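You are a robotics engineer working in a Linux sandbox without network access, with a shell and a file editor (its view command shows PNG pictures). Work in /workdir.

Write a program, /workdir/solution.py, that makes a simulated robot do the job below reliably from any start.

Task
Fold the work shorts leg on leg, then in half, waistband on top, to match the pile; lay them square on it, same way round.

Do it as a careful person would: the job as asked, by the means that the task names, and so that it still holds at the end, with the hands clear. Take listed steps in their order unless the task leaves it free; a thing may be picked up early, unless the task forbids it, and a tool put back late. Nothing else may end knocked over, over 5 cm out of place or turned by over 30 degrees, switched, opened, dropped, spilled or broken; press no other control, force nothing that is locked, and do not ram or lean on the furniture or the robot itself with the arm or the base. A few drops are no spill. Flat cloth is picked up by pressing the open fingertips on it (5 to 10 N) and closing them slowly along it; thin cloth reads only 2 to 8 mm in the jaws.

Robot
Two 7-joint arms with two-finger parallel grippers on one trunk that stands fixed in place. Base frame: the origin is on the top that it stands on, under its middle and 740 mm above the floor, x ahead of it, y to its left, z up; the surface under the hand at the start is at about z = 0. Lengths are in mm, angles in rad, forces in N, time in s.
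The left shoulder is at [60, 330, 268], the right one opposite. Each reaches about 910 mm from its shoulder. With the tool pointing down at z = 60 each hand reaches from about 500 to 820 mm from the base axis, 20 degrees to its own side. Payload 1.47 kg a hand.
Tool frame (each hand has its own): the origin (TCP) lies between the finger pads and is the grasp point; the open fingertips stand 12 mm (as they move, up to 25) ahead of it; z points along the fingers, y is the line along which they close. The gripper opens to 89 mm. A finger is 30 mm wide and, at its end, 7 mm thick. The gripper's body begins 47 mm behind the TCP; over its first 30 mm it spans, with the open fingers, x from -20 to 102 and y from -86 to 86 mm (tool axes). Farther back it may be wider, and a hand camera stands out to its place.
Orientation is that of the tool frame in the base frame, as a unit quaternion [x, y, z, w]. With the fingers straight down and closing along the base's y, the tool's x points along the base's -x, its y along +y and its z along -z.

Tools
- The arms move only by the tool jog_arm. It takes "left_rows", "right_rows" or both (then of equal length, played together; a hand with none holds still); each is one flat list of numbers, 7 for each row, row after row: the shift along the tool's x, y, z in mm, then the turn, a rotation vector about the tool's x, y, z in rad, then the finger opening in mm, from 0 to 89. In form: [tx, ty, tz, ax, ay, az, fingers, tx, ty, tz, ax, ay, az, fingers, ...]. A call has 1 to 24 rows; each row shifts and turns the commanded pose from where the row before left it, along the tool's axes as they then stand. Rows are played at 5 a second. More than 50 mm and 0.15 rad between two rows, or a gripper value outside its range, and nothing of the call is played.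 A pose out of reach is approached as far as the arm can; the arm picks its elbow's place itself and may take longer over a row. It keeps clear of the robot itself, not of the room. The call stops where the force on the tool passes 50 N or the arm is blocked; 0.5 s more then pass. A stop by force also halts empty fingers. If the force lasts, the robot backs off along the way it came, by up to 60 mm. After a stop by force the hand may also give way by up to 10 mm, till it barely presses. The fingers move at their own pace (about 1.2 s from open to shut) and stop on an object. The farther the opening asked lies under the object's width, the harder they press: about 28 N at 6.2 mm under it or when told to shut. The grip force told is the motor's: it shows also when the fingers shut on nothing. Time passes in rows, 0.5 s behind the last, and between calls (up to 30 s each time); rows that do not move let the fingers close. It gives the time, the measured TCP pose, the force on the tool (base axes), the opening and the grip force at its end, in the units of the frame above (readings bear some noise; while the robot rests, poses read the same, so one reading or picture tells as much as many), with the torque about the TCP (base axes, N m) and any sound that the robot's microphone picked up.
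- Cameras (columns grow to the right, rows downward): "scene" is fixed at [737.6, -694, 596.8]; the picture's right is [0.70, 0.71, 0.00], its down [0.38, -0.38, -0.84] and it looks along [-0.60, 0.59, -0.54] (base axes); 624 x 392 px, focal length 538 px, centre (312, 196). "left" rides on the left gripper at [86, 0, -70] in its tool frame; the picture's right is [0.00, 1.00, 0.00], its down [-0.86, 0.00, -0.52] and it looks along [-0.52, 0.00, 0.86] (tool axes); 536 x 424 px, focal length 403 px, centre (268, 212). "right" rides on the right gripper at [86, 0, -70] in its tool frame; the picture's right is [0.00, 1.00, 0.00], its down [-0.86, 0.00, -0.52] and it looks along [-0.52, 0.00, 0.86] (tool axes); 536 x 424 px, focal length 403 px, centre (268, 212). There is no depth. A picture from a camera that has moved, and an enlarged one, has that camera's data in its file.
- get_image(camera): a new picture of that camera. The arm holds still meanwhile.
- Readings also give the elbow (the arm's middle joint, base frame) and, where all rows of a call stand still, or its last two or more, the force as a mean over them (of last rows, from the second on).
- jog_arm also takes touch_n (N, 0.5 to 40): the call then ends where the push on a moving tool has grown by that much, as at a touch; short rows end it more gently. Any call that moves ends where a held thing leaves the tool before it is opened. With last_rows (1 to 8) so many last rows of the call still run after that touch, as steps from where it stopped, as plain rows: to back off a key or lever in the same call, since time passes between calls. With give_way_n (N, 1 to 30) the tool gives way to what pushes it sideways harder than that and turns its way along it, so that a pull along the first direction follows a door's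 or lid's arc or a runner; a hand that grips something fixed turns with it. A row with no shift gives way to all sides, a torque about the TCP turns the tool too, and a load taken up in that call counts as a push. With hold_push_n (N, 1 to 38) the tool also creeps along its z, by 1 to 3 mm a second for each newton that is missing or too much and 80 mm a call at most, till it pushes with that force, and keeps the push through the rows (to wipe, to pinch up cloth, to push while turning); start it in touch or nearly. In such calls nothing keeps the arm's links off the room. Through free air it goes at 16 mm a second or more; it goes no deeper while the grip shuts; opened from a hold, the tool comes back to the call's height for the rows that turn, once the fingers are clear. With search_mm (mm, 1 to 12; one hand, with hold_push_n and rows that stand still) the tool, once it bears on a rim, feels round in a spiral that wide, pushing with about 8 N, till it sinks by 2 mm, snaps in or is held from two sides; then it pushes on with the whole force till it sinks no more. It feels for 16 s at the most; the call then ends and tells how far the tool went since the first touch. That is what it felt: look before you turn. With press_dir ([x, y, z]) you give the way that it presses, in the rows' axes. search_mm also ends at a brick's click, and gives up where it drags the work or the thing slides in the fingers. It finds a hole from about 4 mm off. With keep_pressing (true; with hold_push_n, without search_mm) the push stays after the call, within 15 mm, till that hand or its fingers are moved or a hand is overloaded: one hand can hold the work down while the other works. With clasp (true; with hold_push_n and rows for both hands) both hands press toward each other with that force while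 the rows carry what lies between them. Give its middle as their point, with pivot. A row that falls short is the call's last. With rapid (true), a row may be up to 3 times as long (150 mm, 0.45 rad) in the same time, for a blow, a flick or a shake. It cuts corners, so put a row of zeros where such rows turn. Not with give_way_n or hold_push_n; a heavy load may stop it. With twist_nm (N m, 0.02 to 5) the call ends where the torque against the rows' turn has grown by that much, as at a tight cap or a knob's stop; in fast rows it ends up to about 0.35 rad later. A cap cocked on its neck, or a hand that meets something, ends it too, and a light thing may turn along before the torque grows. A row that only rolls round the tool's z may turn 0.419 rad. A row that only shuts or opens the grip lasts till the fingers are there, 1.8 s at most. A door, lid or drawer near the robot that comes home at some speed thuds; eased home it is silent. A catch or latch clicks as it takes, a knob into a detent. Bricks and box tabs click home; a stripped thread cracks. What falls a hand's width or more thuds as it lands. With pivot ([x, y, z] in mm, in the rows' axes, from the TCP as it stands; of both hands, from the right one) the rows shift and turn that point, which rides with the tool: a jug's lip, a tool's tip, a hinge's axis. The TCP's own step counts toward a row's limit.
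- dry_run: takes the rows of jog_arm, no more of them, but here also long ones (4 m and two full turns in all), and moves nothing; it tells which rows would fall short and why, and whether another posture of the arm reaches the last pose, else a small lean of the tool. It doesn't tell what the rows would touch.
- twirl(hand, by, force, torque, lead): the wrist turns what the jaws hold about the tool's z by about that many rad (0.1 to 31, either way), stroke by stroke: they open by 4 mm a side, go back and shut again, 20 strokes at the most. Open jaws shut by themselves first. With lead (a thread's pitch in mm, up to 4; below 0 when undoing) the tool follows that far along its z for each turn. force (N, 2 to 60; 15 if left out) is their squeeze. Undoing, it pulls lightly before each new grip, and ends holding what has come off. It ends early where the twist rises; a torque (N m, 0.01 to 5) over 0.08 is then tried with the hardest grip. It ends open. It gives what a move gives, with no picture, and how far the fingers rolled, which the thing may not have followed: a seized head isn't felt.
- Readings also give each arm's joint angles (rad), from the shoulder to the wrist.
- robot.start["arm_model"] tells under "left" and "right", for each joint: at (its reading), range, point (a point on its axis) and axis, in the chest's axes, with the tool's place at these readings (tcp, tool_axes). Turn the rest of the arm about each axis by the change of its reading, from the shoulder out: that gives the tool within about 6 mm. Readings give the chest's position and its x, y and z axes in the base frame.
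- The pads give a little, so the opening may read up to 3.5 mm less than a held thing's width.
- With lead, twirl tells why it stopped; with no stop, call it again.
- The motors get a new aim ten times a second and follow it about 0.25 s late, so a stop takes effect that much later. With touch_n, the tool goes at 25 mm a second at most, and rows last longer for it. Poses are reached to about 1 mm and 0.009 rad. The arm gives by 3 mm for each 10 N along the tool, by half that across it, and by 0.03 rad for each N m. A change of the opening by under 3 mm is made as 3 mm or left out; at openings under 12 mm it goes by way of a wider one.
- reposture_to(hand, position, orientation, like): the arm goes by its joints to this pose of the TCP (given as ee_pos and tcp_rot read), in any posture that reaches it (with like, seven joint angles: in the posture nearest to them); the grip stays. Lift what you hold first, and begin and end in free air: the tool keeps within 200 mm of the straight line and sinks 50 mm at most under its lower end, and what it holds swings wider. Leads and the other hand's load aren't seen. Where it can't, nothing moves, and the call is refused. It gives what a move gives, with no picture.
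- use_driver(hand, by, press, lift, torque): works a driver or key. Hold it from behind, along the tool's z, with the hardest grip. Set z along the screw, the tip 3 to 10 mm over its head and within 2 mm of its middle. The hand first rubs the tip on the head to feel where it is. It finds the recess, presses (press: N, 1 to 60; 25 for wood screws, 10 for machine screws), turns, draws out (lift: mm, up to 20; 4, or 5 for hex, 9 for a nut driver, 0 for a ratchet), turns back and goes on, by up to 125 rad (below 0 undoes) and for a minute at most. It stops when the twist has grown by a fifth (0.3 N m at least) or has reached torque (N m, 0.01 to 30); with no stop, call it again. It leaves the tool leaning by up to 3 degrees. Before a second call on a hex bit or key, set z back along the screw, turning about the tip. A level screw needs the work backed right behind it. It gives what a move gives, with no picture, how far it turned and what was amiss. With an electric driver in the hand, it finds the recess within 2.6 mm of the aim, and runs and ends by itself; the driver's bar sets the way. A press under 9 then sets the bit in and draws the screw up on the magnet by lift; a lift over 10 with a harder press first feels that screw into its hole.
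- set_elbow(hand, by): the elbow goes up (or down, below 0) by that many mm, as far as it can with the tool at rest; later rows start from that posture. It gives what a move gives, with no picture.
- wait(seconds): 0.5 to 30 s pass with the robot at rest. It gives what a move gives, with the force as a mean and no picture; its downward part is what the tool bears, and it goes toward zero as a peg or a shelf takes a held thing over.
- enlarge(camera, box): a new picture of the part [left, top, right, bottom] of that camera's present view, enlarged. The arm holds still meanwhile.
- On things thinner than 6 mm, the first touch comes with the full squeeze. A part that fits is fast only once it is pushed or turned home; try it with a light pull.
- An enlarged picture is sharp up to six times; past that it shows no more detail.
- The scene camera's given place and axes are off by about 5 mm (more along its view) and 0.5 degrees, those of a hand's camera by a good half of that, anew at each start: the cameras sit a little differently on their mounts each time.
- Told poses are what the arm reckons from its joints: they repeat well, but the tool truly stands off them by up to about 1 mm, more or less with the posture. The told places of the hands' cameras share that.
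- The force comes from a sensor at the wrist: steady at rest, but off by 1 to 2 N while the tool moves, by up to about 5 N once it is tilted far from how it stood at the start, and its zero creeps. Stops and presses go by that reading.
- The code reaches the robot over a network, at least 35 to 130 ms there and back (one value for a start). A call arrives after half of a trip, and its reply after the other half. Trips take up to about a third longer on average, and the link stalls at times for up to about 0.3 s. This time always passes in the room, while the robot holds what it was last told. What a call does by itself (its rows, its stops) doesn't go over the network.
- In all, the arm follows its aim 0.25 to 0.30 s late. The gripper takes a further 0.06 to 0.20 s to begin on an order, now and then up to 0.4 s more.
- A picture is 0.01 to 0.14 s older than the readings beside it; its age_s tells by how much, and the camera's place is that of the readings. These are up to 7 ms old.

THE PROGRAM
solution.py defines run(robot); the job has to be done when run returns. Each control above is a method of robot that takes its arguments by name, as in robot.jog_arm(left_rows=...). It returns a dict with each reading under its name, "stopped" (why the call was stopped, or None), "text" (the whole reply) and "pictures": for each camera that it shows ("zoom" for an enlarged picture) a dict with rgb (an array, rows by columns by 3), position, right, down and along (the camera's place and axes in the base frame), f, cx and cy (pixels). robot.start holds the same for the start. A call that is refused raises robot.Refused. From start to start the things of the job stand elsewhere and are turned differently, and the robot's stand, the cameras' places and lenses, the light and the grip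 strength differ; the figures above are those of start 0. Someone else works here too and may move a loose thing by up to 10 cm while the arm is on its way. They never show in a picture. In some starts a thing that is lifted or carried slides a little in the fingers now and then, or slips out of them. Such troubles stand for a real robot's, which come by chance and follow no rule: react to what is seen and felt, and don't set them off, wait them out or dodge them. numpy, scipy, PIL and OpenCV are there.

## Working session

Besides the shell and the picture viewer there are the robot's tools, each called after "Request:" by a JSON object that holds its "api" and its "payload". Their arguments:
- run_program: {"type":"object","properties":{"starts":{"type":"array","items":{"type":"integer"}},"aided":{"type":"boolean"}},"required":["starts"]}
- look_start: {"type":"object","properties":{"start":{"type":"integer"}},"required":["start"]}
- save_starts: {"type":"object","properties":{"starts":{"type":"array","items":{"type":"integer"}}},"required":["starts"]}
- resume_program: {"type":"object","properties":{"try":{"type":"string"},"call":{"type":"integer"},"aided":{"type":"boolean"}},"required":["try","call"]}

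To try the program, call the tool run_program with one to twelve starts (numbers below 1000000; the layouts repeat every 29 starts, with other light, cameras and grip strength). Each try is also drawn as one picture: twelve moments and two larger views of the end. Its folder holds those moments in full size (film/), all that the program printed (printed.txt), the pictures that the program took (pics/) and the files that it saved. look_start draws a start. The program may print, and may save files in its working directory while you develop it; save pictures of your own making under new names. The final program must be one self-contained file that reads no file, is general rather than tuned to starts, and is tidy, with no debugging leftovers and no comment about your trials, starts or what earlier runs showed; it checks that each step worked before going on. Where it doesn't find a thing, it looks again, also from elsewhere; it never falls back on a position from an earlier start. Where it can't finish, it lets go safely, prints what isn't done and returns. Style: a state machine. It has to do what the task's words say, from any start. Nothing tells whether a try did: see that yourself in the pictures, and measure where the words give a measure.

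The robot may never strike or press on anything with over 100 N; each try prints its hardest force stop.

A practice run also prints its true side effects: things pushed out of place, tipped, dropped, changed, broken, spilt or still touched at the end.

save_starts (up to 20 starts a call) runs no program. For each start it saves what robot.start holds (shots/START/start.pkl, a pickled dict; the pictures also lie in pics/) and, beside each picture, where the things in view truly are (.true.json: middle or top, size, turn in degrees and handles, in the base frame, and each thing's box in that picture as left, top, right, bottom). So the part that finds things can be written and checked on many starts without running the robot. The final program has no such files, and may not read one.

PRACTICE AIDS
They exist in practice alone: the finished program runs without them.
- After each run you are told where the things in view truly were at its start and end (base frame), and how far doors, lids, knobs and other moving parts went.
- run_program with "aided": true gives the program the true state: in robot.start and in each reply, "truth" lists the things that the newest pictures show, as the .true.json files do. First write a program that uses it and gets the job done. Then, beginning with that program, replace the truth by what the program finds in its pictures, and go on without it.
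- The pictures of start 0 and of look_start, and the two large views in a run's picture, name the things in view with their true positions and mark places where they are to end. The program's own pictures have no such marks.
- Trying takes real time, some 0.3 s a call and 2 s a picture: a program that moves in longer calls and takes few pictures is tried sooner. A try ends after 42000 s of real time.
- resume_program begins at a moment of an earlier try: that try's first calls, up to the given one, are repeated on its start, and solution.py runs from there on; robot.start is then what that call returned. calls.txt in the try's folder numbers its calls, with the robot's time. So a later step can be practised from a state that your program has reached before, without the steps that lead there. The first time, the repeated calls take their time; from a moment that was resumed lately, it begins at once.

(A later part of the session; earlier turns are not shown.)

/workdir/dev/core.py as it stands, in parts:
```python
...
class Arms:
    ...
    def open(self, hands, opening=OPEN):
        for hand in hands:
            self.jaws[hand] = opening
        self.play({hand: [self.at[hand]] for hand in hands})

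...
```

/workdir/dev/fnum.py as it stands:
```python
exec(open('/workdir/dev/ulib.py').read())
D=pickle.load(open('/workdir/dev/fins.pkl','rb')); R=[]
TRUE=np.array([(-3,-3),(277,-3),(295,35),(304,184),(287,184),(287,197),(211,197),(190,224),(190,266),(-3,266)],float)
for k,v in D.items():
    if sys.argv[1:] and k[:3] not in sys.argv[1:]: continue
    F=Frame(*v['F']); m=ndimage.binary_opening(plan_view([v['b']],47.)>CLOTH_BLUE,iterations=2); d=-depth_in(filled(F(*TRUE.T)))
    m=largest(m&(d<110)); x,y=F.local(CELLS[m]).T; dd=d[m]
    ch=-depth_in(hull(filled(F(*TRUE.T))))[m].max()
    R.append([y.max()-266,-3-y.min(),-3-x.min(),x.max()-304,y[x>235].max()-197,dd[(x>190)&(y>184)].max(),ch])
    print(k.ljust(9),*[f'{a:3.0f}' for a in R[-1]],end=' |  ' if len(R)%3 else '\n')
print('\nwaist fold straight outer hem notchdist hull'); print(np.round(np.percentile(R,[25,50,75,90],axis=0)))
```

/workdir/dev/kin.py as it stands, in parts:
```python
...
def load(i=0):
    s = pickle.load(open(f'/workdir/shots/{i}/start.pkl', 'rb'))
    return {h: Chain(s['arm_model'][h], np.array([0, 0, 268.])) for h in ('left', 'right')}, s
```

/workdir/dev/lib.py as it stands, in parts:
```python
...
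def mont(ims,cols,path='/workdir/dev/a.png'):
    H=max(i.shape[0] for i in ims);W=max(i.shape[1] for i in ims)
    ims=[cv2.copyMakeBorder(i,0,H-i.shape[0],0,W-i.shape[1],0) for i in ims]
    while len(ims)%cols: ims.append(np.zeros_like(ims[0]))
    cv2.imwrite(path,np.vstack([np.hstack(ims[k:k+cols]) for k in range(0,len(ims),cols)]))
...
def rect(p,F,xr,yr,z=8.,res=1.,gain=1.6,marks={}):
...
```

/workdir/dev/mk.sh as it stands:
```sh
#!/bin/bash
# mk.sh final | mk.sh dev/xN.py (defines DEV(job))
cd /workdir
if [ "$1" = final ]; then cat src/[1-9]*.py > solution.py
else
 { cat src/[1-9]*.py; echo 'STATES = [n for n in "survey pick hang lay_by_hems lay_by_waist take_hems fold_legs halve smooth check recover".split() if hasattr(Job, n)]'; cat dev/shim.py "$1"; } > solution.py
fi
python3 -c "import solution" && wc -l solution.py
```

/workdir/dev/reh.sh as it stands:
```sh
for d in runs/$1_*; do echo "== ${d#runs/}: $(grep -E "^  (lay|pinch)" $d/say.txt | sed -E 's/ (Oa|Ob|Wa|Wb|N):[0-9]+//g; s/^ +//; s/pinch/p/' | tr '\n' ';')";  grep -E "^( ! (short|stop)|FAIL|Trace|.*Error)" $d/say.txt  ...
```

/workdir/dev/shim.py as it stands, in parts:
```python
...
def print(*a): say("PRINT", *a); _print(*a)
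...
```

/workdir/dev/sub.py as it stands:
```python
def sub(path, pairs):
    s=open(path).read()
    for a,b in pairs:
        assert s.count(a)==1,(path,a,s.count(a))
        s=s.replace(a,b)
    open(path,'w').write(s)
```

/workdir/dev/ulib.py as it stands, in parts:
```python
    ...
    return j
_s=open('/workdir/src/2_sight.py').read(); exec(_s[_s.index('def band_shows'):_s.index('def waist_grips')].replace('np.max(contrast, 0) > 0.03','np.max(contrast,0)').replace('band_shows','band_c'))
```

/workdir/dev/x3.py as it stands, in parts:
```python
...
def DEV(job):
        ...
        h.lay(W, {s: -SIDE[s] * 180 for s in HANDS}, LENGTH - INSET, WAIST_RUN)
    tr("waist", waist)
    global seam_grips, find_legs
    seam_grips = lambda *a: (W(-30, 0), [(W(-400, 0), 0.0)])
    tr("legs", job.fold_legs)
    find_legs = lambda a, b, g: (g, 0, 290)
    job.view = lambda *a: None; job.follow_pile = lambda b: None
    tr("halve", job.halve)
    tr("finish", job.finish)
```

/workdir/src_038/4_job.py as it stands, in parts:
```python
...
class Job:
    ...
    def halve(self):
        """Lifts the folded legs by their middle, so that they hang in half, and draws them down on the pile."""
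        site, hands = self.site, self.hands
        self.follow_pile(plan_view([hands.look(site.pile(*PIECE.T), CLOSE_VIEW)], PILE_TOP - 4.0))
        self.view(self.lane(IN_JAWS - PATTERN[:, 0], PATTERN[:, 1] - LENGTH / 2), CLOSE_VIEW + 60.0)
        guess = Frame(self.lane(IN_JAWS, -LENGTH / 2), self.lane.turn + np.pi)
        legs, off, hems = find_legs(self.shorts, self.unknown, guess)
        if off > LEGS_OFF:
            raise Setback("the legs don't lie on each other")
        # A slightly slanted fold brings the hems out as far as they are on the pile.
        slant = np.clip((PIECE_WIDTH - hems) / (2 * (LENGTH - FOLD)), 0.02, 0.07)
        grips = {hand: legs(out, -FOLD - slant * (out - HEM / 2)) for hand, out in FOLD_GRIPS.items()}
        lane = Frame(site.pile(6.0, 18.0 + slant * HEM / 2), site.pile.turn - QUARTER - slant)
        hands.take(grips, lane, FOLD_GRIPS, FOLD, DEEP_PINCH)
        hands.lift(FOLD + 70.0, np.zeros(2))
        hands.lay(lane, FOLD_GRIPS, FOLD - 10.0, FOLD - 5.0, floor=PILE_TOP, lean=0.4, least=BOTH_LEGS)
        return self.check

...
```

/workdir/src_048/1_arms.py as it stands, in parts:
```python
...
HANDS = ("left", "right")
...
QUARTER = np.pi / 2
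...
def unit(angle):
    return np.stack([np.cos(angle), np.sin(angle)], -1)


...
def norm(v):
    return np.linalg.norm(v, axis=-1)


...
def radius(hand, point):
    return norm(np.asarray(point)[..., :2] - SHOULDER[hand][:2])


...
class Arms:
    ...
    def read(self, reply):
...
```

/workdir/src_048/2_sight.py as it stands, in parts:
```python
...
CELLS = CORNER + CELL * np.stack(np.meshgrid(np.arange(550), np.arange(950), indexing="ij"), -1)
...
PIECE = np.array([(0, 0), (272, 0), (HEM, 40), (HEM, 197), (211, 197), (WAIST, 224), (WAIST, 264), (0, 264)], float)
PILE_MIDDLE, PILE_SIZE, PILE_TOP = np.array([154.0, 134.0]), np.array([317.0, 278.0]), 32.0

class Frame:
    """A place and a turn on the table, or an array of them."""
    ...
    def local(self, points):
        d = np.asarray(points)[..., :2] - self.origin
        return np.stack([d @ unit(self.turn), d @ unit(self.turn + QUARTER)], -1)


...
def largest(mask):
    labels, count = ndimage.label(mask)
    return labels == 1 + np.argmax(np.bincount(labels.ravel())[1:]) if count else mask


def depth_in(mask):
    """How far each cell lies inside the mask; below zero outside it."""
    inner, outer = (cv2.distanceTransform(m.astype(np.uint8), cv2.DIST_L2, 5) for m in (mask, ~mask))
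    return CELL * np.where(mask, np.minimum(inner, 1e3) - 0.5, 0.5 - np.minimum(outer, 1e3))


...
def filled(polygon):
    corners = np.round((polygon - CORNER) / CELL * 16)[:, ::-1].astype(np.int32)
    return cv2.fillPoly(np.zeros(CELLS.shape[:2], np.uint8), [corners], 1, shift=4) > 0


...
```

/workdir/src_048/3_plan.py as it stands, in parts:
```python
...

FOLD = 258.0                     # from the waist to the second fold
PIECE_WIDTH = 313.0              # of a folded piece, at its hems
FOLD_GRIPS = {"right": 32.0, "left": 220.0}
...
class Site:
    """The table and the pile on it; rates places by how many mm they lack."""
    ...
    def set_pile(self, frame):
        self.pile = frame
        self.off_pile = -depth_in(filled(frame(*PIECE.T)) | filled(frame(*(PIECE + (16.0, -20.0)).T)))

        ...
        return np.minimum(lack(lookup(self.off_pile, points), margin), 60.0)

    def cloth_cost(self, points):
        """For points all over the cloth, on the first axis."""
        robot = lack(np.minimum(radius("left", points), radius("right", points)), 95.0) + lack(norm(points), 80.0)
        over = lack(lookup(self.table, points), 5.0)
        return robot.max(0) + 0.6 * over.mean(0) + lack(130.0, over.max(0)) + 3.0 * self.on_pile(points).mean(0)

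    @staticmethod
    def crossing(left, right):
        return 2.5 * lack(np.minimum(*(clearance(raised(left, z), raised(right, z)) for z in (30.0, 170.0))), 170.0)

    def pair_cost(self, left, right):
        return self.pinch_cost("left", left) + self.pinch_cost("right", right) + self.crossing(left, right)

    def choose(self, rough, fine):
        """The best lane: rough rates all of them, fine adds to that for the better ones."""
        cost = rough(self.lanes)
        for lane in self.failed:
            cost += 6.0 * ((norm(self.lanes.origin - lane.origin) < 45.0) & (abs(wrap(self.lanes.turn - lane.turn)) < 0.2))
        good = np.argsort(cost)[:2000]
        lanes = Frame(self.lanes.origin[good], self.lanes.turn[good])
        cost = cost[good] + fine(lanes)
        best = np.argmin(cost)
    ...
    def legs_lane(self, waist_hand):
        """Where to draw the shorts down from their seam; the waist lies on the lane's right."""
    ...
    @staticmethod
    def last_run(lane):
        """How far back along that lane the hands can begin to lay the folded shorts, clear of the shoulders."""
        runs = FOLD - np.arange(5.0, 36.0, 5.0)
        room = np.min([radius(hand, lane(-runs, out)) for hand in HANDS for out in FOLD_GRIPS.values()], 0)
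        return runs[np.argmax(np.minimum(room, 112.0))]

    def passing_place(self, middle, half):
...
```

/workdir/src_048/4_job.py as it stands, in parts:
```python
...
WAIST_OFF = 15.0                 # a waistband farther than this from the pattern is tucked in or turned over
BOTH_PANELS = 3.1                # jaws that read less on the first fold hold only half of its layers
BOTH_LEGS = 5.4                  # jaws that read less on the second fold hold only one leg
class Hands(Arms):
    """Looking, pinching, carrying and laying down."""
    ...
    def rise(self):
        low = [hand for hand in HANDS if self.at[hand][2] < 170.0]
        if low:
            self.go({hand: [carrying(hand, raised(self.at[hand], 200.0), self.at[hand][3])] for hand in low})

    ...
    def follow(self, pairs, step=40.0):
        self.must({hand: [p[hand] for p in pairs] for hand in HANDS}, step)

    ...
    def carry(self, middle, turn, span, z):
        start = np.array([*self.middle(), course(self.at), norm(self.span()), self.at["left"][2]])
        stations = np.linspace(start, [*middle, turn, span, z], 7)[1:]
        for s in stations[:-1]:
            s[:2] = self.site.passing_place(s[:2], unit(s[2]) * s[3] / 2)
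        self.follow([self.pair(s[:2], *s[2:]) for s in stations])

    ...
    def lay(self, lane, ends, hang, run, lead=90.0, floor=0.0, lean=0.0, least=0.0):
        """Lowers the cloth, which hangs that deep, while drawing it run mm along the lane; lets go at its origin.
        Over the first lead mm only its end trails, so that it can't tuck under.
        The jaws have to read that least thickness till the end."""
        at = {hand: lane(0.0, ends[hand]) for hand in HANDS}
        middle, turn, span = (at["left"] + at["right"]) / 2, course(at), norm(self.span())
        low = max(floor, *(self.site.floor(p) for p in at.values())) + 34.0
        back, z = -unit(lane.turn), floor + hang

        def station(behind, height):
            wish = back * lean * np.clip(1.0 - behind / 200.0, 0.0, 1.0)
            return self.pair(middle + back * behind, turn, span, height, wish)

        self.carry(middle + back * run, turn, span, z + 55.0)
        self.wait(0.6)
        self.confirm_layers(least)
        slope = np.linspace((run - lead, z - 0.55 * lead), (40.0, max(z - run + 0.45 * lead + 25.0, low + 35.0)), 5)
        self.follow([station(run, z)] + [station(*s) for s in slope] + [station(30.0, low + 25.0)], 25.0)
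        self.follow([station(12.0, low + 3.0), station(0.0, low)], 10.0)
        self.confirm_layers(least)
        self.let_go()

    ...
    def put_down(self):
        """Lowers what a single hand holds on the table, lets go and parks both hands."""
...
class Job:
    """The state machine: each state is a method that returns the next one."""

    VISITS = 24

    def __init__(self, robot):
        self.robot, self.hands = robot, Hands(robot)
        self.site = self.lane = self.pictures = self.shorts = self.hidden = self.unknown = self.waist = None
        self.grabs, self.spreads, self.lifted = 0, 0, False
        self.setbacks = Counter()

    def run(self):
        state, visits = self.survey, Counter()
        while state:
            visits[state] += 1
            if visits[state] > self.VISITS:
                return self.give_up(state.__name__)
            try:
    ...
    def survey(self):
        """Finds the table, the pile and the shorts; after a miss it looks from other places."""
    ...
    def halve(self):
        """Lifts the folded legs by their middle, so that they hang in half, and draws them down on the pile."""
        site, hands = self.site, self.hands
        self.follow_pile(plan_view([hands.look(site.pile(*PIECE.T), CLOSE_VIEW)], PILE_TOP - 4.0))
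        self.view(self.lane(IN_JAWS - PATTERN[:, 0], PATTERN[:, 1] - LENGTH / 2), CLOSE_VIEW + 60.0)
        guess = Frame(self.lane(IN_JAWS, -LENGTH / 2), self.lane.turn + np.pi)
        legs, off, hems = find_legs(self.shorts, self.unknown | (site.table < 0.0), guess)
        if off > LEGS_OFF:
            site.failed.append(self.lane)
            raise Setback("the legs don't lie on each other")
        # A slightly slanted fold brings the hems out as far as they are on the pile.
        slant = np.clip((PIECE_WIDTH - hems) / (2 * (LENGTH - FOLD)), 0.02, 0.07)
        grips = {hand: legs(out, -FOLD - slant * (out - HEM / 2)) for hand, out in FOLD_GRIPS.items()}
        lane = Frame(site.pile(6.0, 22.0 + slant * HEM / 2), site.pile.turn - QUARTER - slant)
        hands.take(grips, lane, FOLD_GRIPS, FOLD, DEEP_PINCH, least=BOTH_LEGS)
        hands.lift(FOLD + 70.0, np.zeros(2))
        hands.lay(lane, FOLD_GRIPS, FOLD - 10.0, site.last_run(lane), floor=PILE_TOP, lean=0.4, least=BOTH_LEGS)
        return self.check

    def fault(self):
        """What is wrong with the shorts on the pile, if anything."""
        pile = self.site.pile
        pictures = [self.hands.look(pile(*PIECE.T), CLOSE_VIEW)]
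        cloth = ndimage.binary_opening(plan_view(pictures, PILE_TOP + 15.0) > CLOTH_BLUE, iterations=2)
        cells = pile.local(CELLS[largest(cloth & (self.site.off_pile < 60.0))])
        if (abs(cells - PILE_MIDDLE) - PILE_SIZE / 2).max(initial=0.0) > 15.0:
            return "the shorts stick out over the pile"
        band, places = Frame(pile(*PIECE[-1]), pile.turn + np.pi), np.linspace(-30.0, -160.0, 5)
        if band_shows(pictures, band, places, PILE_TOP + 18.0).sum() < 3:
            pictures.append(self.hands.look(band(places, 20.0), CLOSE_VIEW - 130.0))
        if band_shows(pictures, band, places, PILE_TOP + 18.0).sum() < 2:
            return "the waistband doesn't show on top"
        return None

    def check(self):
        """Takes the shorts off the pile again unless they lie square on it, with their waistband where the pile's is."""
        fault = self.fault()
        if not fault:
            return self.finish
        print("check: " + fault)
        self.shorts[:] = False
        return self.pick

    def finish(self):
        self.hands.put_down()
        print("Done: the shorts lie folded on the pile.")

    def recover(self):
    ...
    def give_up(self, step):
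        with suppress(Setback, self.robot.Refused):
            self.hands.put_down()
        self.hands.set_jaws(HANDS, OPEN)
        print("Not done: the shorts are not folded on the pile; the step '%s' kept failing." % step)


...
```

```bash
cd /workdir; cat > dev/fall.py <<'E'
exec(open('/workdir/dev/ulib.py').read())
D=pickle.load(open('/workdir/dev/fins.pkl','rb')); ims=[]
for k,v in D.items():
    if sys.argv[1:] and k[:3] not in sys.argv[1:]: continue
    F=Frame(*v['F']); lane=Frame(F(6,29),F.turn-QUARTER-.05)
    im,to=rect(v['b'],F,(-30,330),(-30,300),z=50,res=1.65,gain=1.); im=np.clip(im*(170/np.median(im[80:150,50:120,0])),0,255).astype(np.uint8)
    cv2.putText(im,f'{k} r{FOLD-Site.last_run(lane):.0f}',(3,14),0,.45,(0,0,0)); ims.append(im)
mont(ims,8)
E
python3 dev/fall.py
```

```text
(no output)
```

View /workdir/dev/a.png

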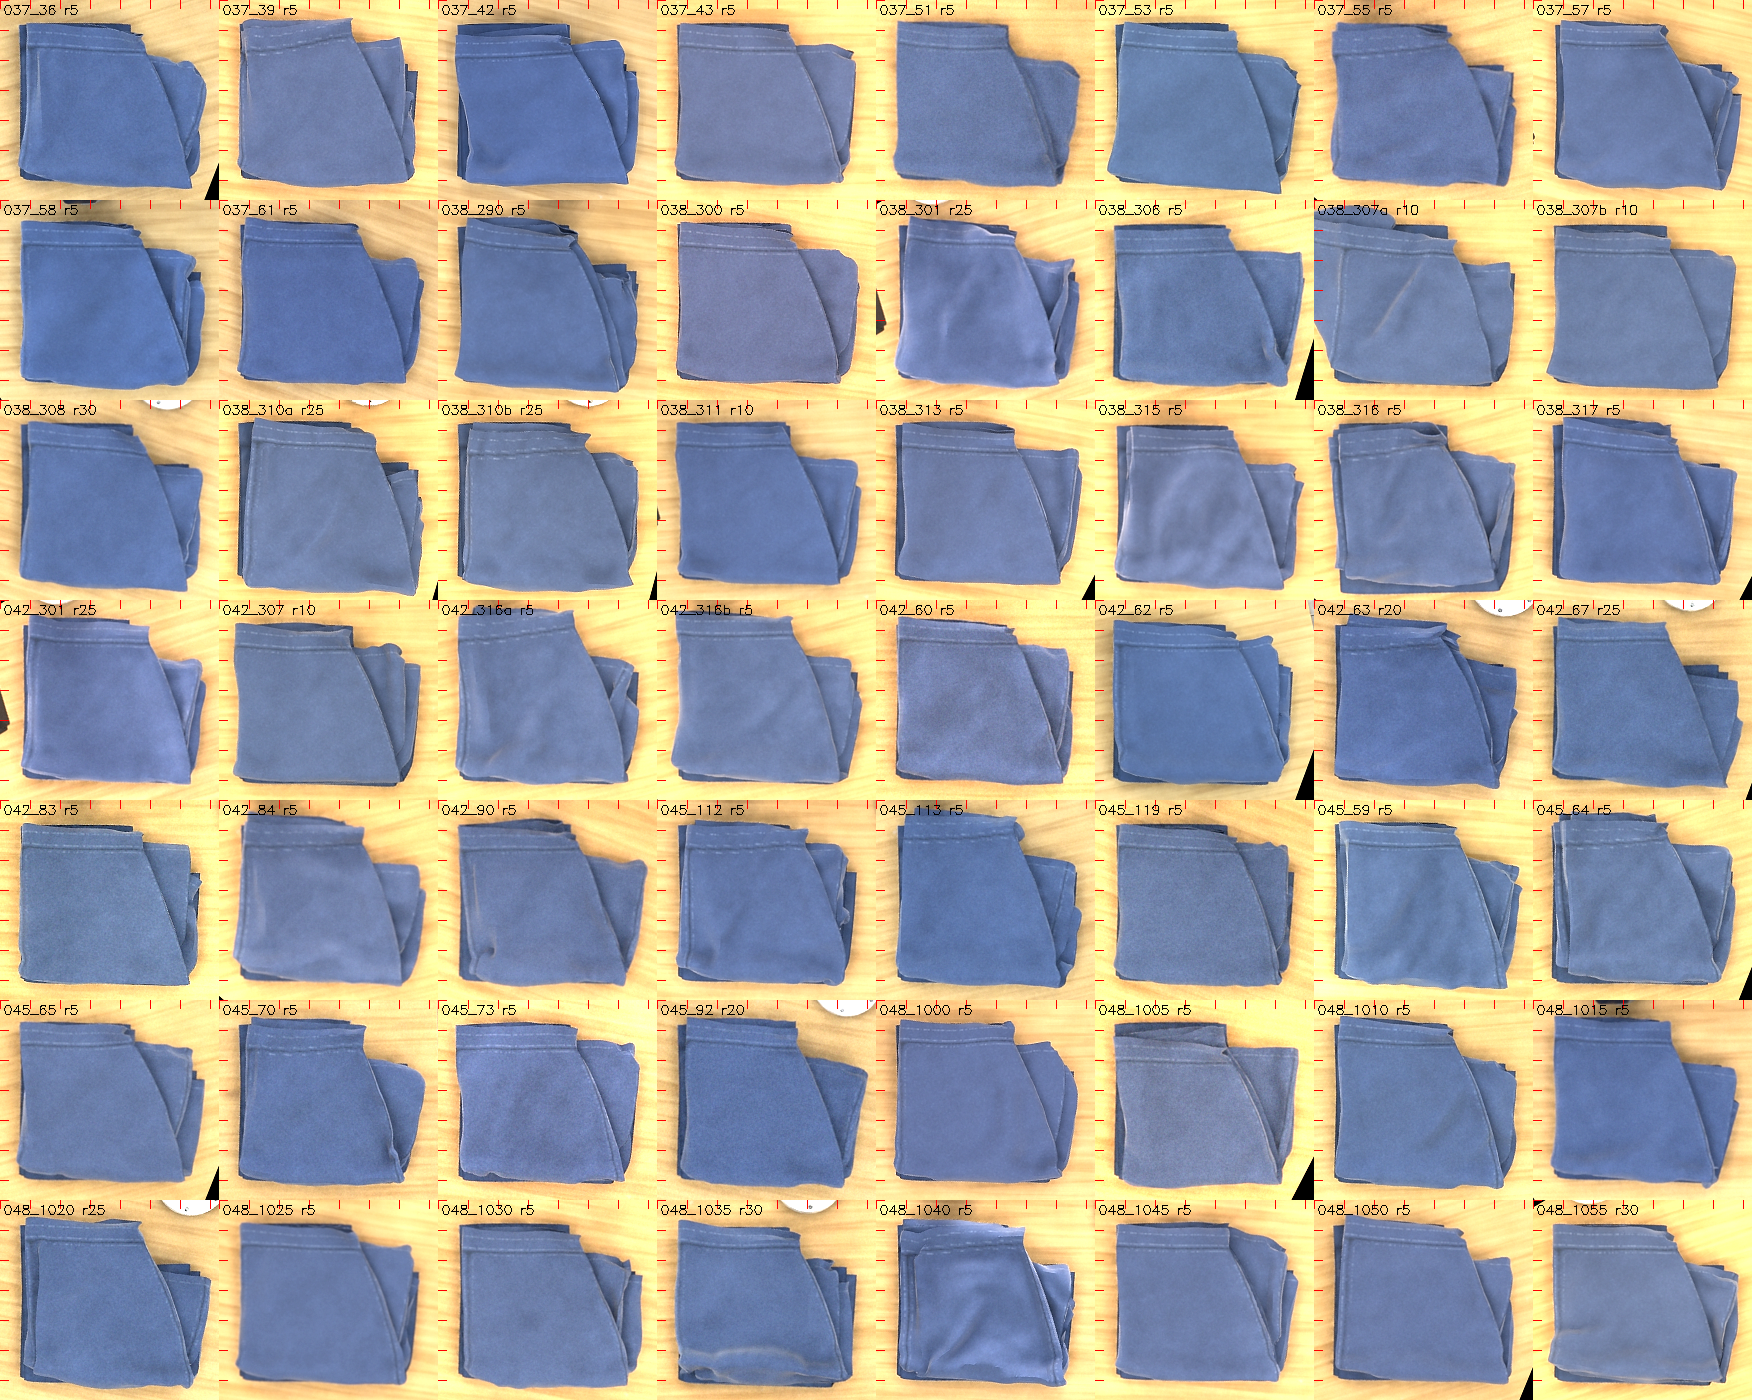

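```bash
cd /workdir; grep -A14 "^HALVE" runs/045_start96/say.txt | cut -c1-230 | head -36; for d in 042_start67 045_start92 042_start301 042_start63; do echo $d; grep -A12 "^HALVE" runs/$d/say.txt | grep -E "short|stop|lay " | cut -c1-220; done
```

```text
HALVE #147 t318
  seen 0.48 Oa512,80,34 Ob509,84,1 Wb147,-207,18 Wa153,-196,21 N209,-370,15
  find_legs 11 O288
  pinch r428,-228 N:261 Wa:277 l354,-55 Oa:207 Ob:208
  shut #155 t341 l356,-58,31 w9.6 g28 F7 r430,-227,32 w10.8 g24 F8
  lay 381,86 -6
 ! wound right 157 133,144,333 [-0.5, -0.9, 1.2, 1.7, 0.9, 1.8, 2.4]
 ! short halve 159 left : row 9 (row 9: the arm would meet the robot's body; short by 3.0 mm and 0.052 rad) 152,328,295 132,144,292
 ! short halve 160 left : row 3 (row 3: the arm would meet the robot's body; short by 4.0 mm and 0.07 rad) 152,328,295 133,143,286
 ! short halve 161 left : row 3 (row 3: the arm would meet the robot's body; short by 4.0 mm and 0.07 rad) 152,328,295 134,143,283
 ! short halve 162 left : row 3 (row 3: the arm would meet the robot's body; short by 4.0 mm and 0.07 rad) 152,328,295 133,143,283
PRINT halve: a hand did not get to its place
RECOVER #162 t357 l152,328,295 w8.4 g25 F7 r133,143,283 w9.6 g21 F1
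   ~r #164 w9.6>0.0 z448
 ! stop recover 164 stopped in row 10 (right hand): the held thing left the tool; the commanded pose is now the measured one
--
HALVE #339 t742
 ! reposture left 340 [-0.9, -0.5, -0.0, 2.2, -0.0, 1.4, -0.3]
  seen 0.49 Oa513,100,19 Ob531,93,2 Wb158,-204,6 Wa156,-195,26 N212,-369,12
  find_legs 13 O294
  pinch r436,-223 N:266 Wb:278 l358,-52 Oa:216 Ob:225
  shut #348 t766 l360,-54,31 w9.2 g23 F7 r437,-222,30 w10.4 g24 F7
  lay 379,86 -5
 ! short halve 352 left : row 8 (row 8: the arm would meet the robot's body; short by 4.0 mm and 0.07 rad) 149,326,302 130,141,297
 ! short halve 353 left : row 3 (row 3: the arm would meet the robot's body; short by 4.0 mm and 0.07 rad) 149,326,302 130,141,291
 ! short halve 354 left : row 3 (row 3: the arm would meet the robot's body; short by 4.0 mm and 0.07 rad) 149,326,302 130,141,289
 ! short halve 355 left : row 3 (row 3: the arm would meet the robot's body; short by 4.0 mm and 0.07 rad) 149,326,301 130,141,290
PRINT halve: a hand did not get to its place
RECOVER #355 t782 l149,326,301 w8.0 g21 F6 r130,141,290 w10.0 g23 F1
   ~r #357 w10.0>0.0 z444
 ! stop recover 357 stopped in row 10 (right hand): the held thing left the tool; the commanded pose is now the measured one
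042_start67
  lay 385,81 -6
045_start92
  lay 433,109 8
042_start301
  lay 378,189 -21
042_start63
  lay 434,109 9
```

```bash
cd /workdir && python3 - <<'E'
exec(open('dev/sub.py').read())
sub('src/3_plan.py',[("FOLD = 258.0 ","FOLD = 264.0 "),
('''    def last_run(lane):
        """How far back along that lane the hands can begin to lay the folded shorts, clear of the shoulders."""
        runs = FOLD - np.arange(5.0, 36.0, 5.0)
        room = np.min([radius(hand, lane(-runs, out)) for hand in HANDS for out in FOLD_GRIPS.values()], 0)
        return runs[np.argmax(np.minimum(room, 112.0))]
''','''    def room_behind(lane, ends, run):
        """How much of that run back along the lane keeps the hands, at ends across it, clear of the shoulders."""
        runs = run - np.arange(0.0, 40.0, 2.0)
        room = np.min([radius(hand, lane(-runs, across)) for hand in HANDS for across in ends.values()], 0)
        return runs[np.argmax(np.minimum(room, 99.0))]
''')])
sub('src/4_job.py',[
('''        back, z = -unit(lane.turn), floor + hang
''','''        back, z, first = -unit(lane.turn), floor + hang, self.site.room_behind(lane, ends, run)
'''),
("self.carry(middle + back * run, turn, span, z + 55.0)","self.carry(middle + back * first, turn, span, z + 55.0)"),
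("self.follow([station(run, z)]","self.follow([station(first, z)]"),
("FOLD - 10.0, site.last_run(lane), floor","FOLD - 10.0, FOLD - 5.0, floor"),
('''BOTH_PANELS = 3.1 ''','''STICKING_OUT, OFF_EDGE = 15.0, 25.0        # what a neat fold allows: beyond the pile, and off each of its edges
BOTH_PANELS = 3.1 '''),
('''    VISITS = 24
''','''    VISITS = 24                  # of any one state, for each fold
    FOLDS = 4
'''),
('''        self.setbacks = Counter()

    def run(self):
        state, visits = self.survey, Counter()
        while state:
            visits[state] += 1
            if visits[state] > self.VISITS:
''','''        self.visits, self.setbacks, self.flaws = Counter(), Counter(), []

    def run(self):
        state = self.survey
        while state:
            self.visits[state] += 1
            if self.visits[state] > self.VISITS:
'''),
("    def fault(self):","    def flaw(self):"),
('''        cells = pile.local(CELLS[largest(cloth & (self.site.off_pile < 60.0))])
        if (abs(cells - PILE_MIDDLE) - PILE_SIZE / 2).max(initial=0.0) > 15.0:
            return "the shorts stick out over the pile"
''','''        cloth = largest(cloth & (self.site.off_pile < 60.0))
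        cells, beyond = pile.local(CELLS[cloth]), -depth_in(filled(pile(*PIECE.T)))[cloth]
        if (abs(cells - PILE_MIDDLE) - PILE_SIZE / 2).max(initial=0.0) > STICKING_OUT:
            return "the shorts stick out over the pile"
        if beyond[cells[:, 1] > PIECE_HEMS].max(initial=0.0) > OFF_EDGE:
            return "the hems or the waistband are off those of the pile"
'''),
('''        fault = self.fault()
        if not fault:
            return self.finish
        print("check: " + fault)
        self.shorts[:] = False
''','''        self.flaws.append(self.flaw())
        if not self.flaws[-1] or len(self.flaws) >= self.FOLDS:
            return self.finish
        print("check: " + self.flaws[-1])
        self.visits.clear()
        self.shorts[:] = False
'''),
('''        self.hands.put_down()
        print("Done: the shorts lie folded on the pile.")
''','''        with suppress(Setback, self.robot.Refused):
            self.hands.put_down()
        print("Not done: %s." % self.flaws[-1] if self.flaws[-1] else "Done: the shorts lie folded on the pile.")
''')])
sub('src/2_sight.py',[('''PILE_MIDDLE, PILE_SIZE, PILE_TOP =''','''PIECE_HEMS = PIECE[3, 1]
PILE_MIDDLE, PILE_SIZE, PILE_TOP =''')])
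E
cat > dev/fchk.py <<'E'
exec(open('/workdir/dev/ulib.py').read())
from types import SimpleNamespace as NS
D=pickle.load(open('/workdir/dev/fins.pkl','rb'))
for k,v in D.items():
    if sys.argv[1:] and k[:3] not in sys.argv[1:]: continue
    j=Job.__new__(Job); j.site=Site.__new__(Site); j.site.set_pile(Frame(*v['F'])); j.hands=NS(look=lambda *a:v['b'])
    f=j.flaw()
    if f: print(k,f[4:20],end='; ')
E
python3 dev/fchk.py; sed -i 's/    tr("finish", job.finish)/    job.flaws = ["rehearsal"]; tr("finish", job.finish)/' dev/x3.py; dev/mk.sh dev/x3.py
```

```text
037_39 hems or the wais; 037_42 hems or the wais; 037_43 hems or the wais; 038_307a shorts stick out; 038_310a shorts stick out; 038_310b hems or the wais; 042_307 hems or the wais; 042_316a shorts stick out; 042_60 hems or the wais; 042_62 hems or the wais; 042_83 hems or the wais; 045_112 hems or the wais; 045_119 hems or the wais; 045_64 hems or the wais; 045_65 hems or the wais; 045_73 hems or the wais; 048_1000 hems or the wais; 048_1025 hems or the wais; 048_1045 hems or the wais; 048_1050 hems or the wais; 1423 solution.py
```

Request:
{"api": "run_program", "payload": {"starts": [96,5,20,11,18,22,2,7]}}

```text
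start 96: the program ran to its end; ended at 118 s after 44 calls; force stops 0; side effects: none; picture: runs/049_start96/film.png
truly, at the start (base frame, mm): blue work shorts middle [292.0, -157.0, 27.0], its own corners (two of the hem, then the upper outer ends) [[267.0, -106.0, 1.0], [224.0, -222.0, 1.0], [243.0, -168.0, 13.0], [211.0, -122.0, 1.0]], the middle of its top edge [214.0, -277.0, 34.0], 24% lying open; folded work shorts middle [284.0, 233.0, 24.0], turned 89.0 degrees; folded work shorts middle [304.0, 232.0, 8.0], turned 86.0 degrees
truly, at the end (base frame, mm): blue work shorts middle [292.0, -157.0, 27.0], its own corners (two of the hem, then the upper outer ends) [[267.0, -106.0, 1.0], [224.0, -222.0, 1.0], [243.0, -168.0, 13.0], [211.0, -122.0, 1.0]], the middle of its top edge [214.0, -277.0, 34.0], 24% lying open
Not done: rehearsal.

start 5: the program ran to its end; ended at 113 s after 41 calls; force stops 0; side effects: none; picture: runs/049_start5/film.png
truly, at the start (base frame, mm): blue work shorts middle [378.0, -238.0, 27.0], its own corners (two of the hem, then the upper outer ends) [[330.0, -206.0, 2.0], [352.0, -328.0, 1.0], [341.0, -272.0, 13.0], [290.0, -248.0, 1.0]], the middle of its top edge [372.0, -380.0, 34.0], 24% lying open; folded work shorts middle [299.0, 233.0, 24.0], turned 102.0 degrees; folded work shorts middle [316.0, 230.0, 8.0], turned 100.0 degrees
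truly, at the end (base frame, mm): blue work shorts middle [378.0, -238.0, 27.0], its own corners (two of the hem, then the upper outer ends) [[330.0, -206.0, 2.0], [352.0, -328.0, 1.0], [341.0, -272.0, 13.0], [290.0, -248.0, 1.0]], the middle of its top edge [372.0, -380.0, 34.0], 24% lying open
Not done: rehearsal.

start 20: the program ran to its end; ended at 120 s after 42 calls; force stops 0; side effects: none; picture: runs/049_start20/film.png
truly, at the start (base frame, mm): blue work shorts middle [350.0, -166.0, 27.0], its own corners (two of the hem, then the upper outer ends) [[321.0, -115.0, 2.0], [285.0, -234.0, 1.0], [301.0, -179.0, 13.0], [266.0, -134.0, 1.0]], the middle of its top edge [278.0, -289.0, 33.0], 24% lying open; folded work shorts middle [286.0, 250.0, 24.0], turned 89.0 degrees; folded work shorts middle [306.0, 250.0, 8.0], turned 86.0 degrees
truly, at the end (base frame, mm): blue work shorts middle [350.0, -166.0, 27.0], its own corners (two of the hem, then the upper outer ends) [[321.0, -115.0, 2.0], [285.0, -234.0, 1.0], [301.0, -179.0, 13.0], [266.0, -134.0, 1.0]], the middle of its top edge [278.0, -289.0, 33.0], 24% lying open
Not done: rehearsal.

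start 11: the program ran to its end; ended at 106 s after 41 calls; force stops 0; side effects: none; picture: runs/049_start11/film.png
truly, at the start (base frame, mm): blue work shorts middle [318.0, -52.0, 27.0], its own corners (two of the hem, then the upper outer ends) [[274.0, -16.0, 2.0], [283.0, -140.0, 1.0], [278.0, -83.0, 13.0], [230.0, -54.0, 1.0]], the middle of its top edge [297.0, -193.0, 34.0], 24% lying open; folded work shorts middle [321.0, 357.0, 24.0], turned 73.0 degrees; folded work shorts middle [331.0, 342.0, 8.0], turned 70.0 degrees
truly, at the end (base frame, mm): blue work shorts middle [318.0, -52.0, 27.0], its own corners (two of the hem, then the upper outer ends) [[274.0, -16.0, 2.0], [283.0, -140.0, 1.0], [278.0, -83.0, 13.0], [230.0, -54.0, 1.0]], the middle of its top edge [297.0, -193.0, 34.0], 24% lying open; folded work shorts middle [321.0, 357.0, 24.0], turned 73.0 degrees; folded work shorts middle [331.0, 342.0, 8.0], turned 70.0 degrees
Not done: rehearsal.

start 18: the program ran to its end; ended at 107 s after 44 calls; force stops 0; side effects: none; picture: runs/049_start18/film.png
truly, at the start (base frame, mm): blue work shorts middle [385.0, -166.0, 27.0], its own corners (two of the hem, then the upper outer ends) [[337.0, -134.0, 1.0], [359.0, -257.0, 1.0], [348.0, -200.0, 13.0], [297.0, -177.0, 1.0]], the middle of its top edge [379.0, -308.0, 34.0], 24% lying open; folded work shorts middle [307.0, 305.0, 24.0], turned 109.0 degrees; folded work shorts middle [329.0, 300.0, 8.0], turned 106.0 degrees
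truly, at the end (base frame, mm): blue work shorts middle [385.0, -166.0, 27.0], its own corners (two of the hem, then the upper outer ends) [[337.0, -134.0, 1.0], [359.0, -257.0, 1.0], [348.0, -200.0, 13.0], [297.0, -177.0, 1.0]], the middle of its top edge [379.0, -308.0, 34.0], 24% lying open; folded work shorts middle [307.0, 305.0, 24.0], turned 109.0 degrees
Not done: rehearsal.

start 22: the program ran to its end; ended at 112 s after 43 calls; force stops 0; side effects: none; picture: runs/049_start22/film.png
truly, at the start (base frame, mm): blue work shorts middle [147.0, -56.0, 27.0], its own corners (two of the hem, then the upper outer ends) [[142.0, 2.0, 2.0], [60.0, -92.0, 1.0], [97.0, -48.0, 13.0], [84.0, 7.0, 1.0]], the middle of its top edge [32.0, -140.0, 33.0], 24% lying open
truly, at the end (base frame, mm): blue work shorts middle [147.0, -56.0, 27.0], its own corners (two of the hem, then the upper outer ends) [[142.0, 2.0, 2.0], [60.0, -92.0, 1.0], [97.0, -48.0, 13.0], [84.0, 7.0, 1.0]], the middle of its top edge [32.0, -140.0, 33.0], 24% lying open
Not done: rehearsal.

start 2: the program ran to its end; ended at 114 s after 43 calls; force stops 0; side effects: none; picture: runs/049_start2/film.png
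truly, at the start (base frame, mm): blue work shorts middle [241.0, -52.0, 27.0], its own corners (two of the hem, then the upper outer ends) [[227.0, 4.0, 2.0], [160.0, -101.0, 1.0], [191.0, -52.0, 13.0], [169.0, 0.0, 1.0]], the middle of its top edge [139.0, -152.0, 33.0], 24% lying open; folded work shorts middle [500.0, 425.0, 24.0], turned 46.0 degrees; folded work shorts middle [515.0, 414.0, 8.0], turned 44.0 degrees
truly, at the end (base frame, mm): blue work shorts middle [241.0, -52.0, 27.0], its own corners (two of the hem, then the upper outer ends) [[227.0, 4.0, 2.0], [160.0, -101.0, 1.0], [191.0, -52.0, 13.0], [169.0, 0.0, 1.0]], the middle of its top edge [139.0, -152.0, 33.0], 24% lying open; folded work shorts middle [500.0, 425.0, 24.0], turned 46.0 degrees
Not done: rehearsal.

start 7: the program ran to its end; ended at 110 s after 42 calls; force stops 0; side effects: none; picture: runs/049_start7/film.png
truly, at the start (base frame, mm): blue work shorts middle [261.0, 10.0, 27.0], its own corners (two of the hem, then the upper outer ends) [[258.0, 68.0, 1.0], [172.0, -22.0, 1.0], [211.0, 20.0, 13.0], [200.0, 76.0, 1.0]], the middle of its top edge [142.0, -68.0, 33.0], 24% lying open; folded work shorts middle [504.0, 399.0, 24.0], turned 32.0 degrees; folded work shorts middle [504.0, 381.0, 8.0], turned 29.0 degrees
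truly, at the end (base frame, mm): blue work shorts middle [261.0, 10.0, 27.0], its own corners (two of the hem, then the upper outer ends) [[258.0, 68.0, 1.0], [172.0, -22.0, 1.0], [211.0, 20.0, 13.0], [200.0, 76.0, 1.0]], the middle of its top edge [142.0, -68.0, 33.0], 24% lying open
Not done: rehearsal.
```

```bash
cd /workdir && bash dev/reh.sh 049
```

```text
== 049_start11: lay 540,-120 0;p l270,56  r270,-296 ;lay 300,140 110;p l310,112  r437,-236 ;lay 240,-160 200;p r256,-181  l436,-127 ;lay 363,176 -23;
== 049_start18: lay 540,-160 0;p l270,16  r270,-336 ;lay 200,-240 210;p r226,-225  l546,-40 ;lay 380,-140 280;p r403,-128  l381,59 ;lay 446,188 14;
 ! short halve 39 left : row 4: meet the robot's body; short by 5.0 mm and 0.052 rad) 158,344,302 203,161,297
 ! short halve 40 left : row 1: meet the robot's body; short by 25.0 mm and 0.035 rad) 158,344,302 214,164,280
== 049_start2: lay 520,380 0;p l250,556  r250,204 ;lay 200,200 160;p l228,190  r576,63 ;lay 260,20 230;p r284,10  l413,147 ;lay 463,251 -48;
== 049_start20: lay 540,-220 0;p l270,-44  r270,-396 ;lay 200,20 140;p l223,1  r506,-237 ;lay 240,-220 190;p r252,-243  l439,-221 ;lay 377,94 -6;
== 049_start22: lay 520,280 0;p l250,456  r250,104 ;lay 220,220 140;p l243,201  r526,-37 ;lay 240,0 220;p r262,-14  l413,99 ;lay 517,172 -47;
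== 049_start5: lay 540,-220 0;p l270,-44  r270,-396 ;lay 200,20 140;p l223,1  r506,-237 ;lay 240,-220 190;p r252,-243  l439,-221 ;lay 428,100 7;
== 049_start7: lay 520,380 0;p l250,556  r250,204 ;lay 200,240 150;p l226,225  r546,40 ;lay 240,0 220;p r262,-14  l413,99 ;lay 422,239 -64;
== 049_start96: lay 540,-220 0;p l270,-44  r270,-396 ;lay 200,-240 210;p r226,-225  l546,-40 ;lay 420,-240 300;p r438,-221  l353,-52 ;lay 374,71 -6;
 ! short halve 40 left : row 5: meet the robot's body; short by 10.0 mm and 0.122 rad) 158,316,296 136,129,286
```

```bash
cd /workdir && python3 - <<'E'
exec(open('dev/sub.py').read())
sub('src/3_plan.py',[('''    @staticmethod
    def room_behind(lane, ends, run):
        """How much of that run back along the lane keeps the hands, at ends across it, clear of the shoulders."""
        runs = run - np.arange(0.0, 40.0, 2.0)
        room = np.min([radius(hand, lane(-runs, across)) for hand in HANDS for across in ends.values()], 0)
        return runs[np.argmax(np.minimum(room, 99.0))]

''','')])
sub('src/4_job.py',[
('''        back, z, first = -unit(lane.turn), floor + hang, self.site.room_behind(lane, ends, run)
''','''        back, z = -unit(lane.turn), floor + hang
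'''),
("self.carry(middle + back * first, turn, span, z + 55.0)","self.carry(middle + back * run, turn, span, z + 55.0)"),
("self.follow([station(first, z)]","self.follow([station(run, z)]"),
("site.pile(6.0, 22.0 +","site.pile(6.0, 19.0 +")])
E
cat > dev/x4.py <<'E'
# air rehearsal of the last lay only
def DEV(job):
    job.survey(); h, site, R = job.hands, job.site, job.robot
    site.floor = lambda p: 60.0 + 0 * norm(np.asarray(p)[..., :2])
    Hands.sweep = lambda self, s: None
    Hands.confirm_hold = lambda self, s: None
    Hands.let_go = lambda self: self.rise()
    job.lane = min((site.legs_lane(s) for s in HANDS), key=lambda r: r[1])[0]
    global find_legs
    find_legs = lambda a, b, g: (g, 0, 290)
    job.view = lambda *a: None; R.tag = "halve"
    job.halve()
E
dev/mk.sh dev/x4.py
```

```text
1395 solution.py
```

Request:
{"api": "run_program", "payload": {"starts": [96,18,20,11,47,38]}}

```text
start 96: the program ran to its end; ended at 42 s after 16 calls; force stops 0; side effects: none; picture: runs/050_start96/film.png
truly, at the start (base frame, mm): blue work shorts middle [292.0, -157.0, 27.0], its own corners (two of the hem, then the upper outer ends) [[267.0, -106.0, 1.0], [224.0, -222.0, 1.0], [243.0, -168.0, 13.0], [211.0, -122.0, 1.0]], the middle of its top edge [214.0, -277.0, 34.0], 24% lying open; folded work shorts middle [284.0, 233.0, 24.0], turned 89.0 degrees; folded work shorts middle [304.0, 232.0, 8.0], turned 86.0 degrees
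truly, at the end (base frame, mm): blue work shorts middle [292.0, -157.0, 27.0], its own corners (two of the hem, then the upper outer ends) [[267.0, -106.0, 1.0], [224.0, -222.0, 1.0], [243.0, -168.0, 13.0], [211.0, -122.0, 1.0]], the middle of its top edge [214.0, -277.0, 34.0], 24% lying open; folded work shorts middle [284.0, 233.0, 24.0], turned 89.0 degrees; folded work shorts middle [304.0, 232.0, 8.0], turned 86.0 degrees

start 18: the program ran to its end; ended at 39 s after 16 calls; force stops 0; side effects: none; picture: runs/050_start18/film.png
truly, at the start (base frame, mm): blue work shorts middle [385.0, -166.0, 27.0], its own corners (two of the hem, then the upper outer ends) [[337.0, -134.0, 1.0], [359.0, -257.0, 1.0], [348.0, -200.0, 13.0], [297.0, -177.0, 1.0]], the middle of its top edge [379.0, -308.0, 34.0], 24% lying open; folded work shorts middle [307.0, 305.0, 24.0], turned 109.0 degrees; folded work shorts middle [329.0, 300.0, 8.0], turned 106.0 degrees
truly, at the end (base frame, mm): blue work shorts middle [385.0, -166.0, 27.0], its own corners (two of the hem, then the upper outer ends) [[337.0, -134.0, 1.0], [359.0, -257.0, 1.0], [348.0, -200.0, 13.0], [297.0, -177.0, 1.0]], the middle of its top edge [379.0, -308.0, 34.0], 24% lying open; folded work shorts middle [307.0, 305.0, 24.0], turned 109.0 degrees; folded work shorts middle [329.0, 300.0, 8.0], turned 106.0 degrees

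start 20: the program ran to its end; ended at 43 s after 16 calls; force stops 0; side effects: none; picture: runs/050_start20/film.png
truly, at the start (base frame, mm): blue work shorts middle [350.0, -166.0, 27.0], its own corners (two of the hem, then the upper outer ends) [[321.0, -115.0, 2.0], [285.0, -234.0, 1.0], [301.0, -179.0, 13.0], [266.0, -134.0, 1.0]], the middle of its top edge [278.0, -289.0, 33.0], 24% lying open; folded work shorts middle [286.0, 250.0, 24.0], turned 89.0 degrees; folded work shorts middle [306.0, 250.0, 8.0], turned 86.0 degrees
truly, at the end (base frame, mm): blue work shorts middle [350.0, -166.0, 27.0], its own corners (two of the hem, then the upper outer ends) [[321.0, -115.0, 2.0], [285.0, -234.0, 1.0], [301.0, -179.0, 13.0], [266.0, -134.0, 1.0]], the middle of its top edge [278.0, -289.0, 33.0], 24% lying open; folded work shorts middle [286.0, 250.0, 24.0], turned 89.0 degrees; folded work shorts middle [306.0, 250.0, 8.0], turned 86.0 degrees

start 11: the program ran to its end; ended at 35 s after 16 calls; force stops 0; side effects: none; picture: runs/050_start11/film.png
truly, at the start (base frame, mm): blue work shorts middle [318.0, -52.0, 27.0], its own corners (two of the hem, then the upper outer ends) [[274.0, -16.0, 2.0], [283.0, -140.0, 1.0], [278.0, -83.0, 13.0], [230.0, -54.0, 1.0]], the middle of its top edge [297.0, -193.0, 34.0], 24% lying open; folded work shorts middle [321.0, 357.0, 24.0], turned 73.0 degrees; folded work shorts middle [331.0, 342.0, 8.0], turned 70.0 degrees
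truly, at the end (base frame, mm): blue work shorts middle [318.0, -52.0, 27.0], its own corners (two of the hem, then the upper outer ends) [[274.0, -16.0, 2.0], [283.0, -140.0, 1.0], [278.0, -83.0, 13.0], [230.0, -54.0, 1.0]], the middle of its top edge [297.0, -193.0, 34.0], 24% lying open; folded work shorts middle [321.0, 357.0, 24.0], turned 73.0 degrees; folded work shorts middle [331.0, 342.0, 8.0], turned 70.0 degrees

start 47: the program ran to its end; ended at 39 s after 16 calls; force stops 0; side effects: none; picture: runs/050_start47/film.png
truly, at the start (base frame, mm): blue work shorts middle [385.0, -166.0, 27.0], its own corners (two of the hem, then the upper outer ends) [[337.0, -134.0, 1.0], [359.0, -257.0, 1.0], [348.0, -200.0, 13.0], [297.0, -177.0, 1.0]], the middle of its top edge [379.0, -308.0, 34.0], 24% lying open
truly, at the end (base frame, mm): blue work shorts middle [385.0, -166.0, 27.0], its own corners (two of the hem, then the upper outer ends) [[337.0, -134.0, 1.0], [359.0, -257.0, 1.0], [348.0, -200.0, 13.0], [297.0, -177.0, 1.0]], the middle of its top edge [379.0, -308.0, 34.0], 24% lying open; folded work shorts middle [307.0, 305.0, 24.0], turned 109.0 degrees; folded work shorts middle [329.0, 300.0, 8.0], turned 106.0 degrees

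start 38: the program ran to its end; ended at 39 s after 16 calls; force stops 0; side effects: none; picture: runs/050_start38/film.png
truly, at the start (base frame, mm): blue work shorts middle [292.0, -157.0, 27.0], its own corners (two of the hem, then the upper outer ends) [[267.0, -106.0, 1.0], [224.0, -222.0, 1.0], [243.0, -168.0, 13.0], [211.0, -122.0, 1.0]], the middle of its top edge [214.0, -277.0, 34.0], 24% lying open; folded work shorts middle [284.0, 233.0, 24.0], turned 89.0 degrees; folded work shorts middle [304.0, 232.0, 8.0], turned 86.0 degrees
truly, at the end (base frame, mm): blue work shorts middle [292.0, -157.0, 27.0], its own corners (two of the hem, then the upper outer ends) [[267.0, -106.0, 1.0], [224.0, -222.0, 1.0], [243.0, -168.0, 13.0], [211.0, -122.0, 1.0]], the middle of its top edge [214.0, -277.0, 34.0], 24% lying open; folded work shorts middle [284.0, 233.0, 24.0], turned 89.0 degrees; folded work shorts middle [304.0, 232.0, 8.0], turned 86.0 degrees
```

```bash
cd /workdir && bash dev/reh.sh 050; grep -l Setback runs/050_*/say.txt
```

```text
== 050_start11: p r256,-201  l436,-147 ;lay 372,178 -22;
== 050_start18: p r256,-241  l436,-187 ;lay 452,196 14;
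== 050_start20: p r252,-243  l439,-221 ;lay 388,95 -6;
== 050_start38: p r252,-243  l439,-221 ;lay 383,84 -6;
== 050_start47: p r242,-234  l393,-121 ;lay 450,195 14;
== 050_start96: p r256,-261  l436,-207 ;lay 383,85 -5;
```

```bash
cd /workdir && dev/mk.sh final && rm -rf src_051 && cp -r src src_051
```

```text
1298 solution.py
```

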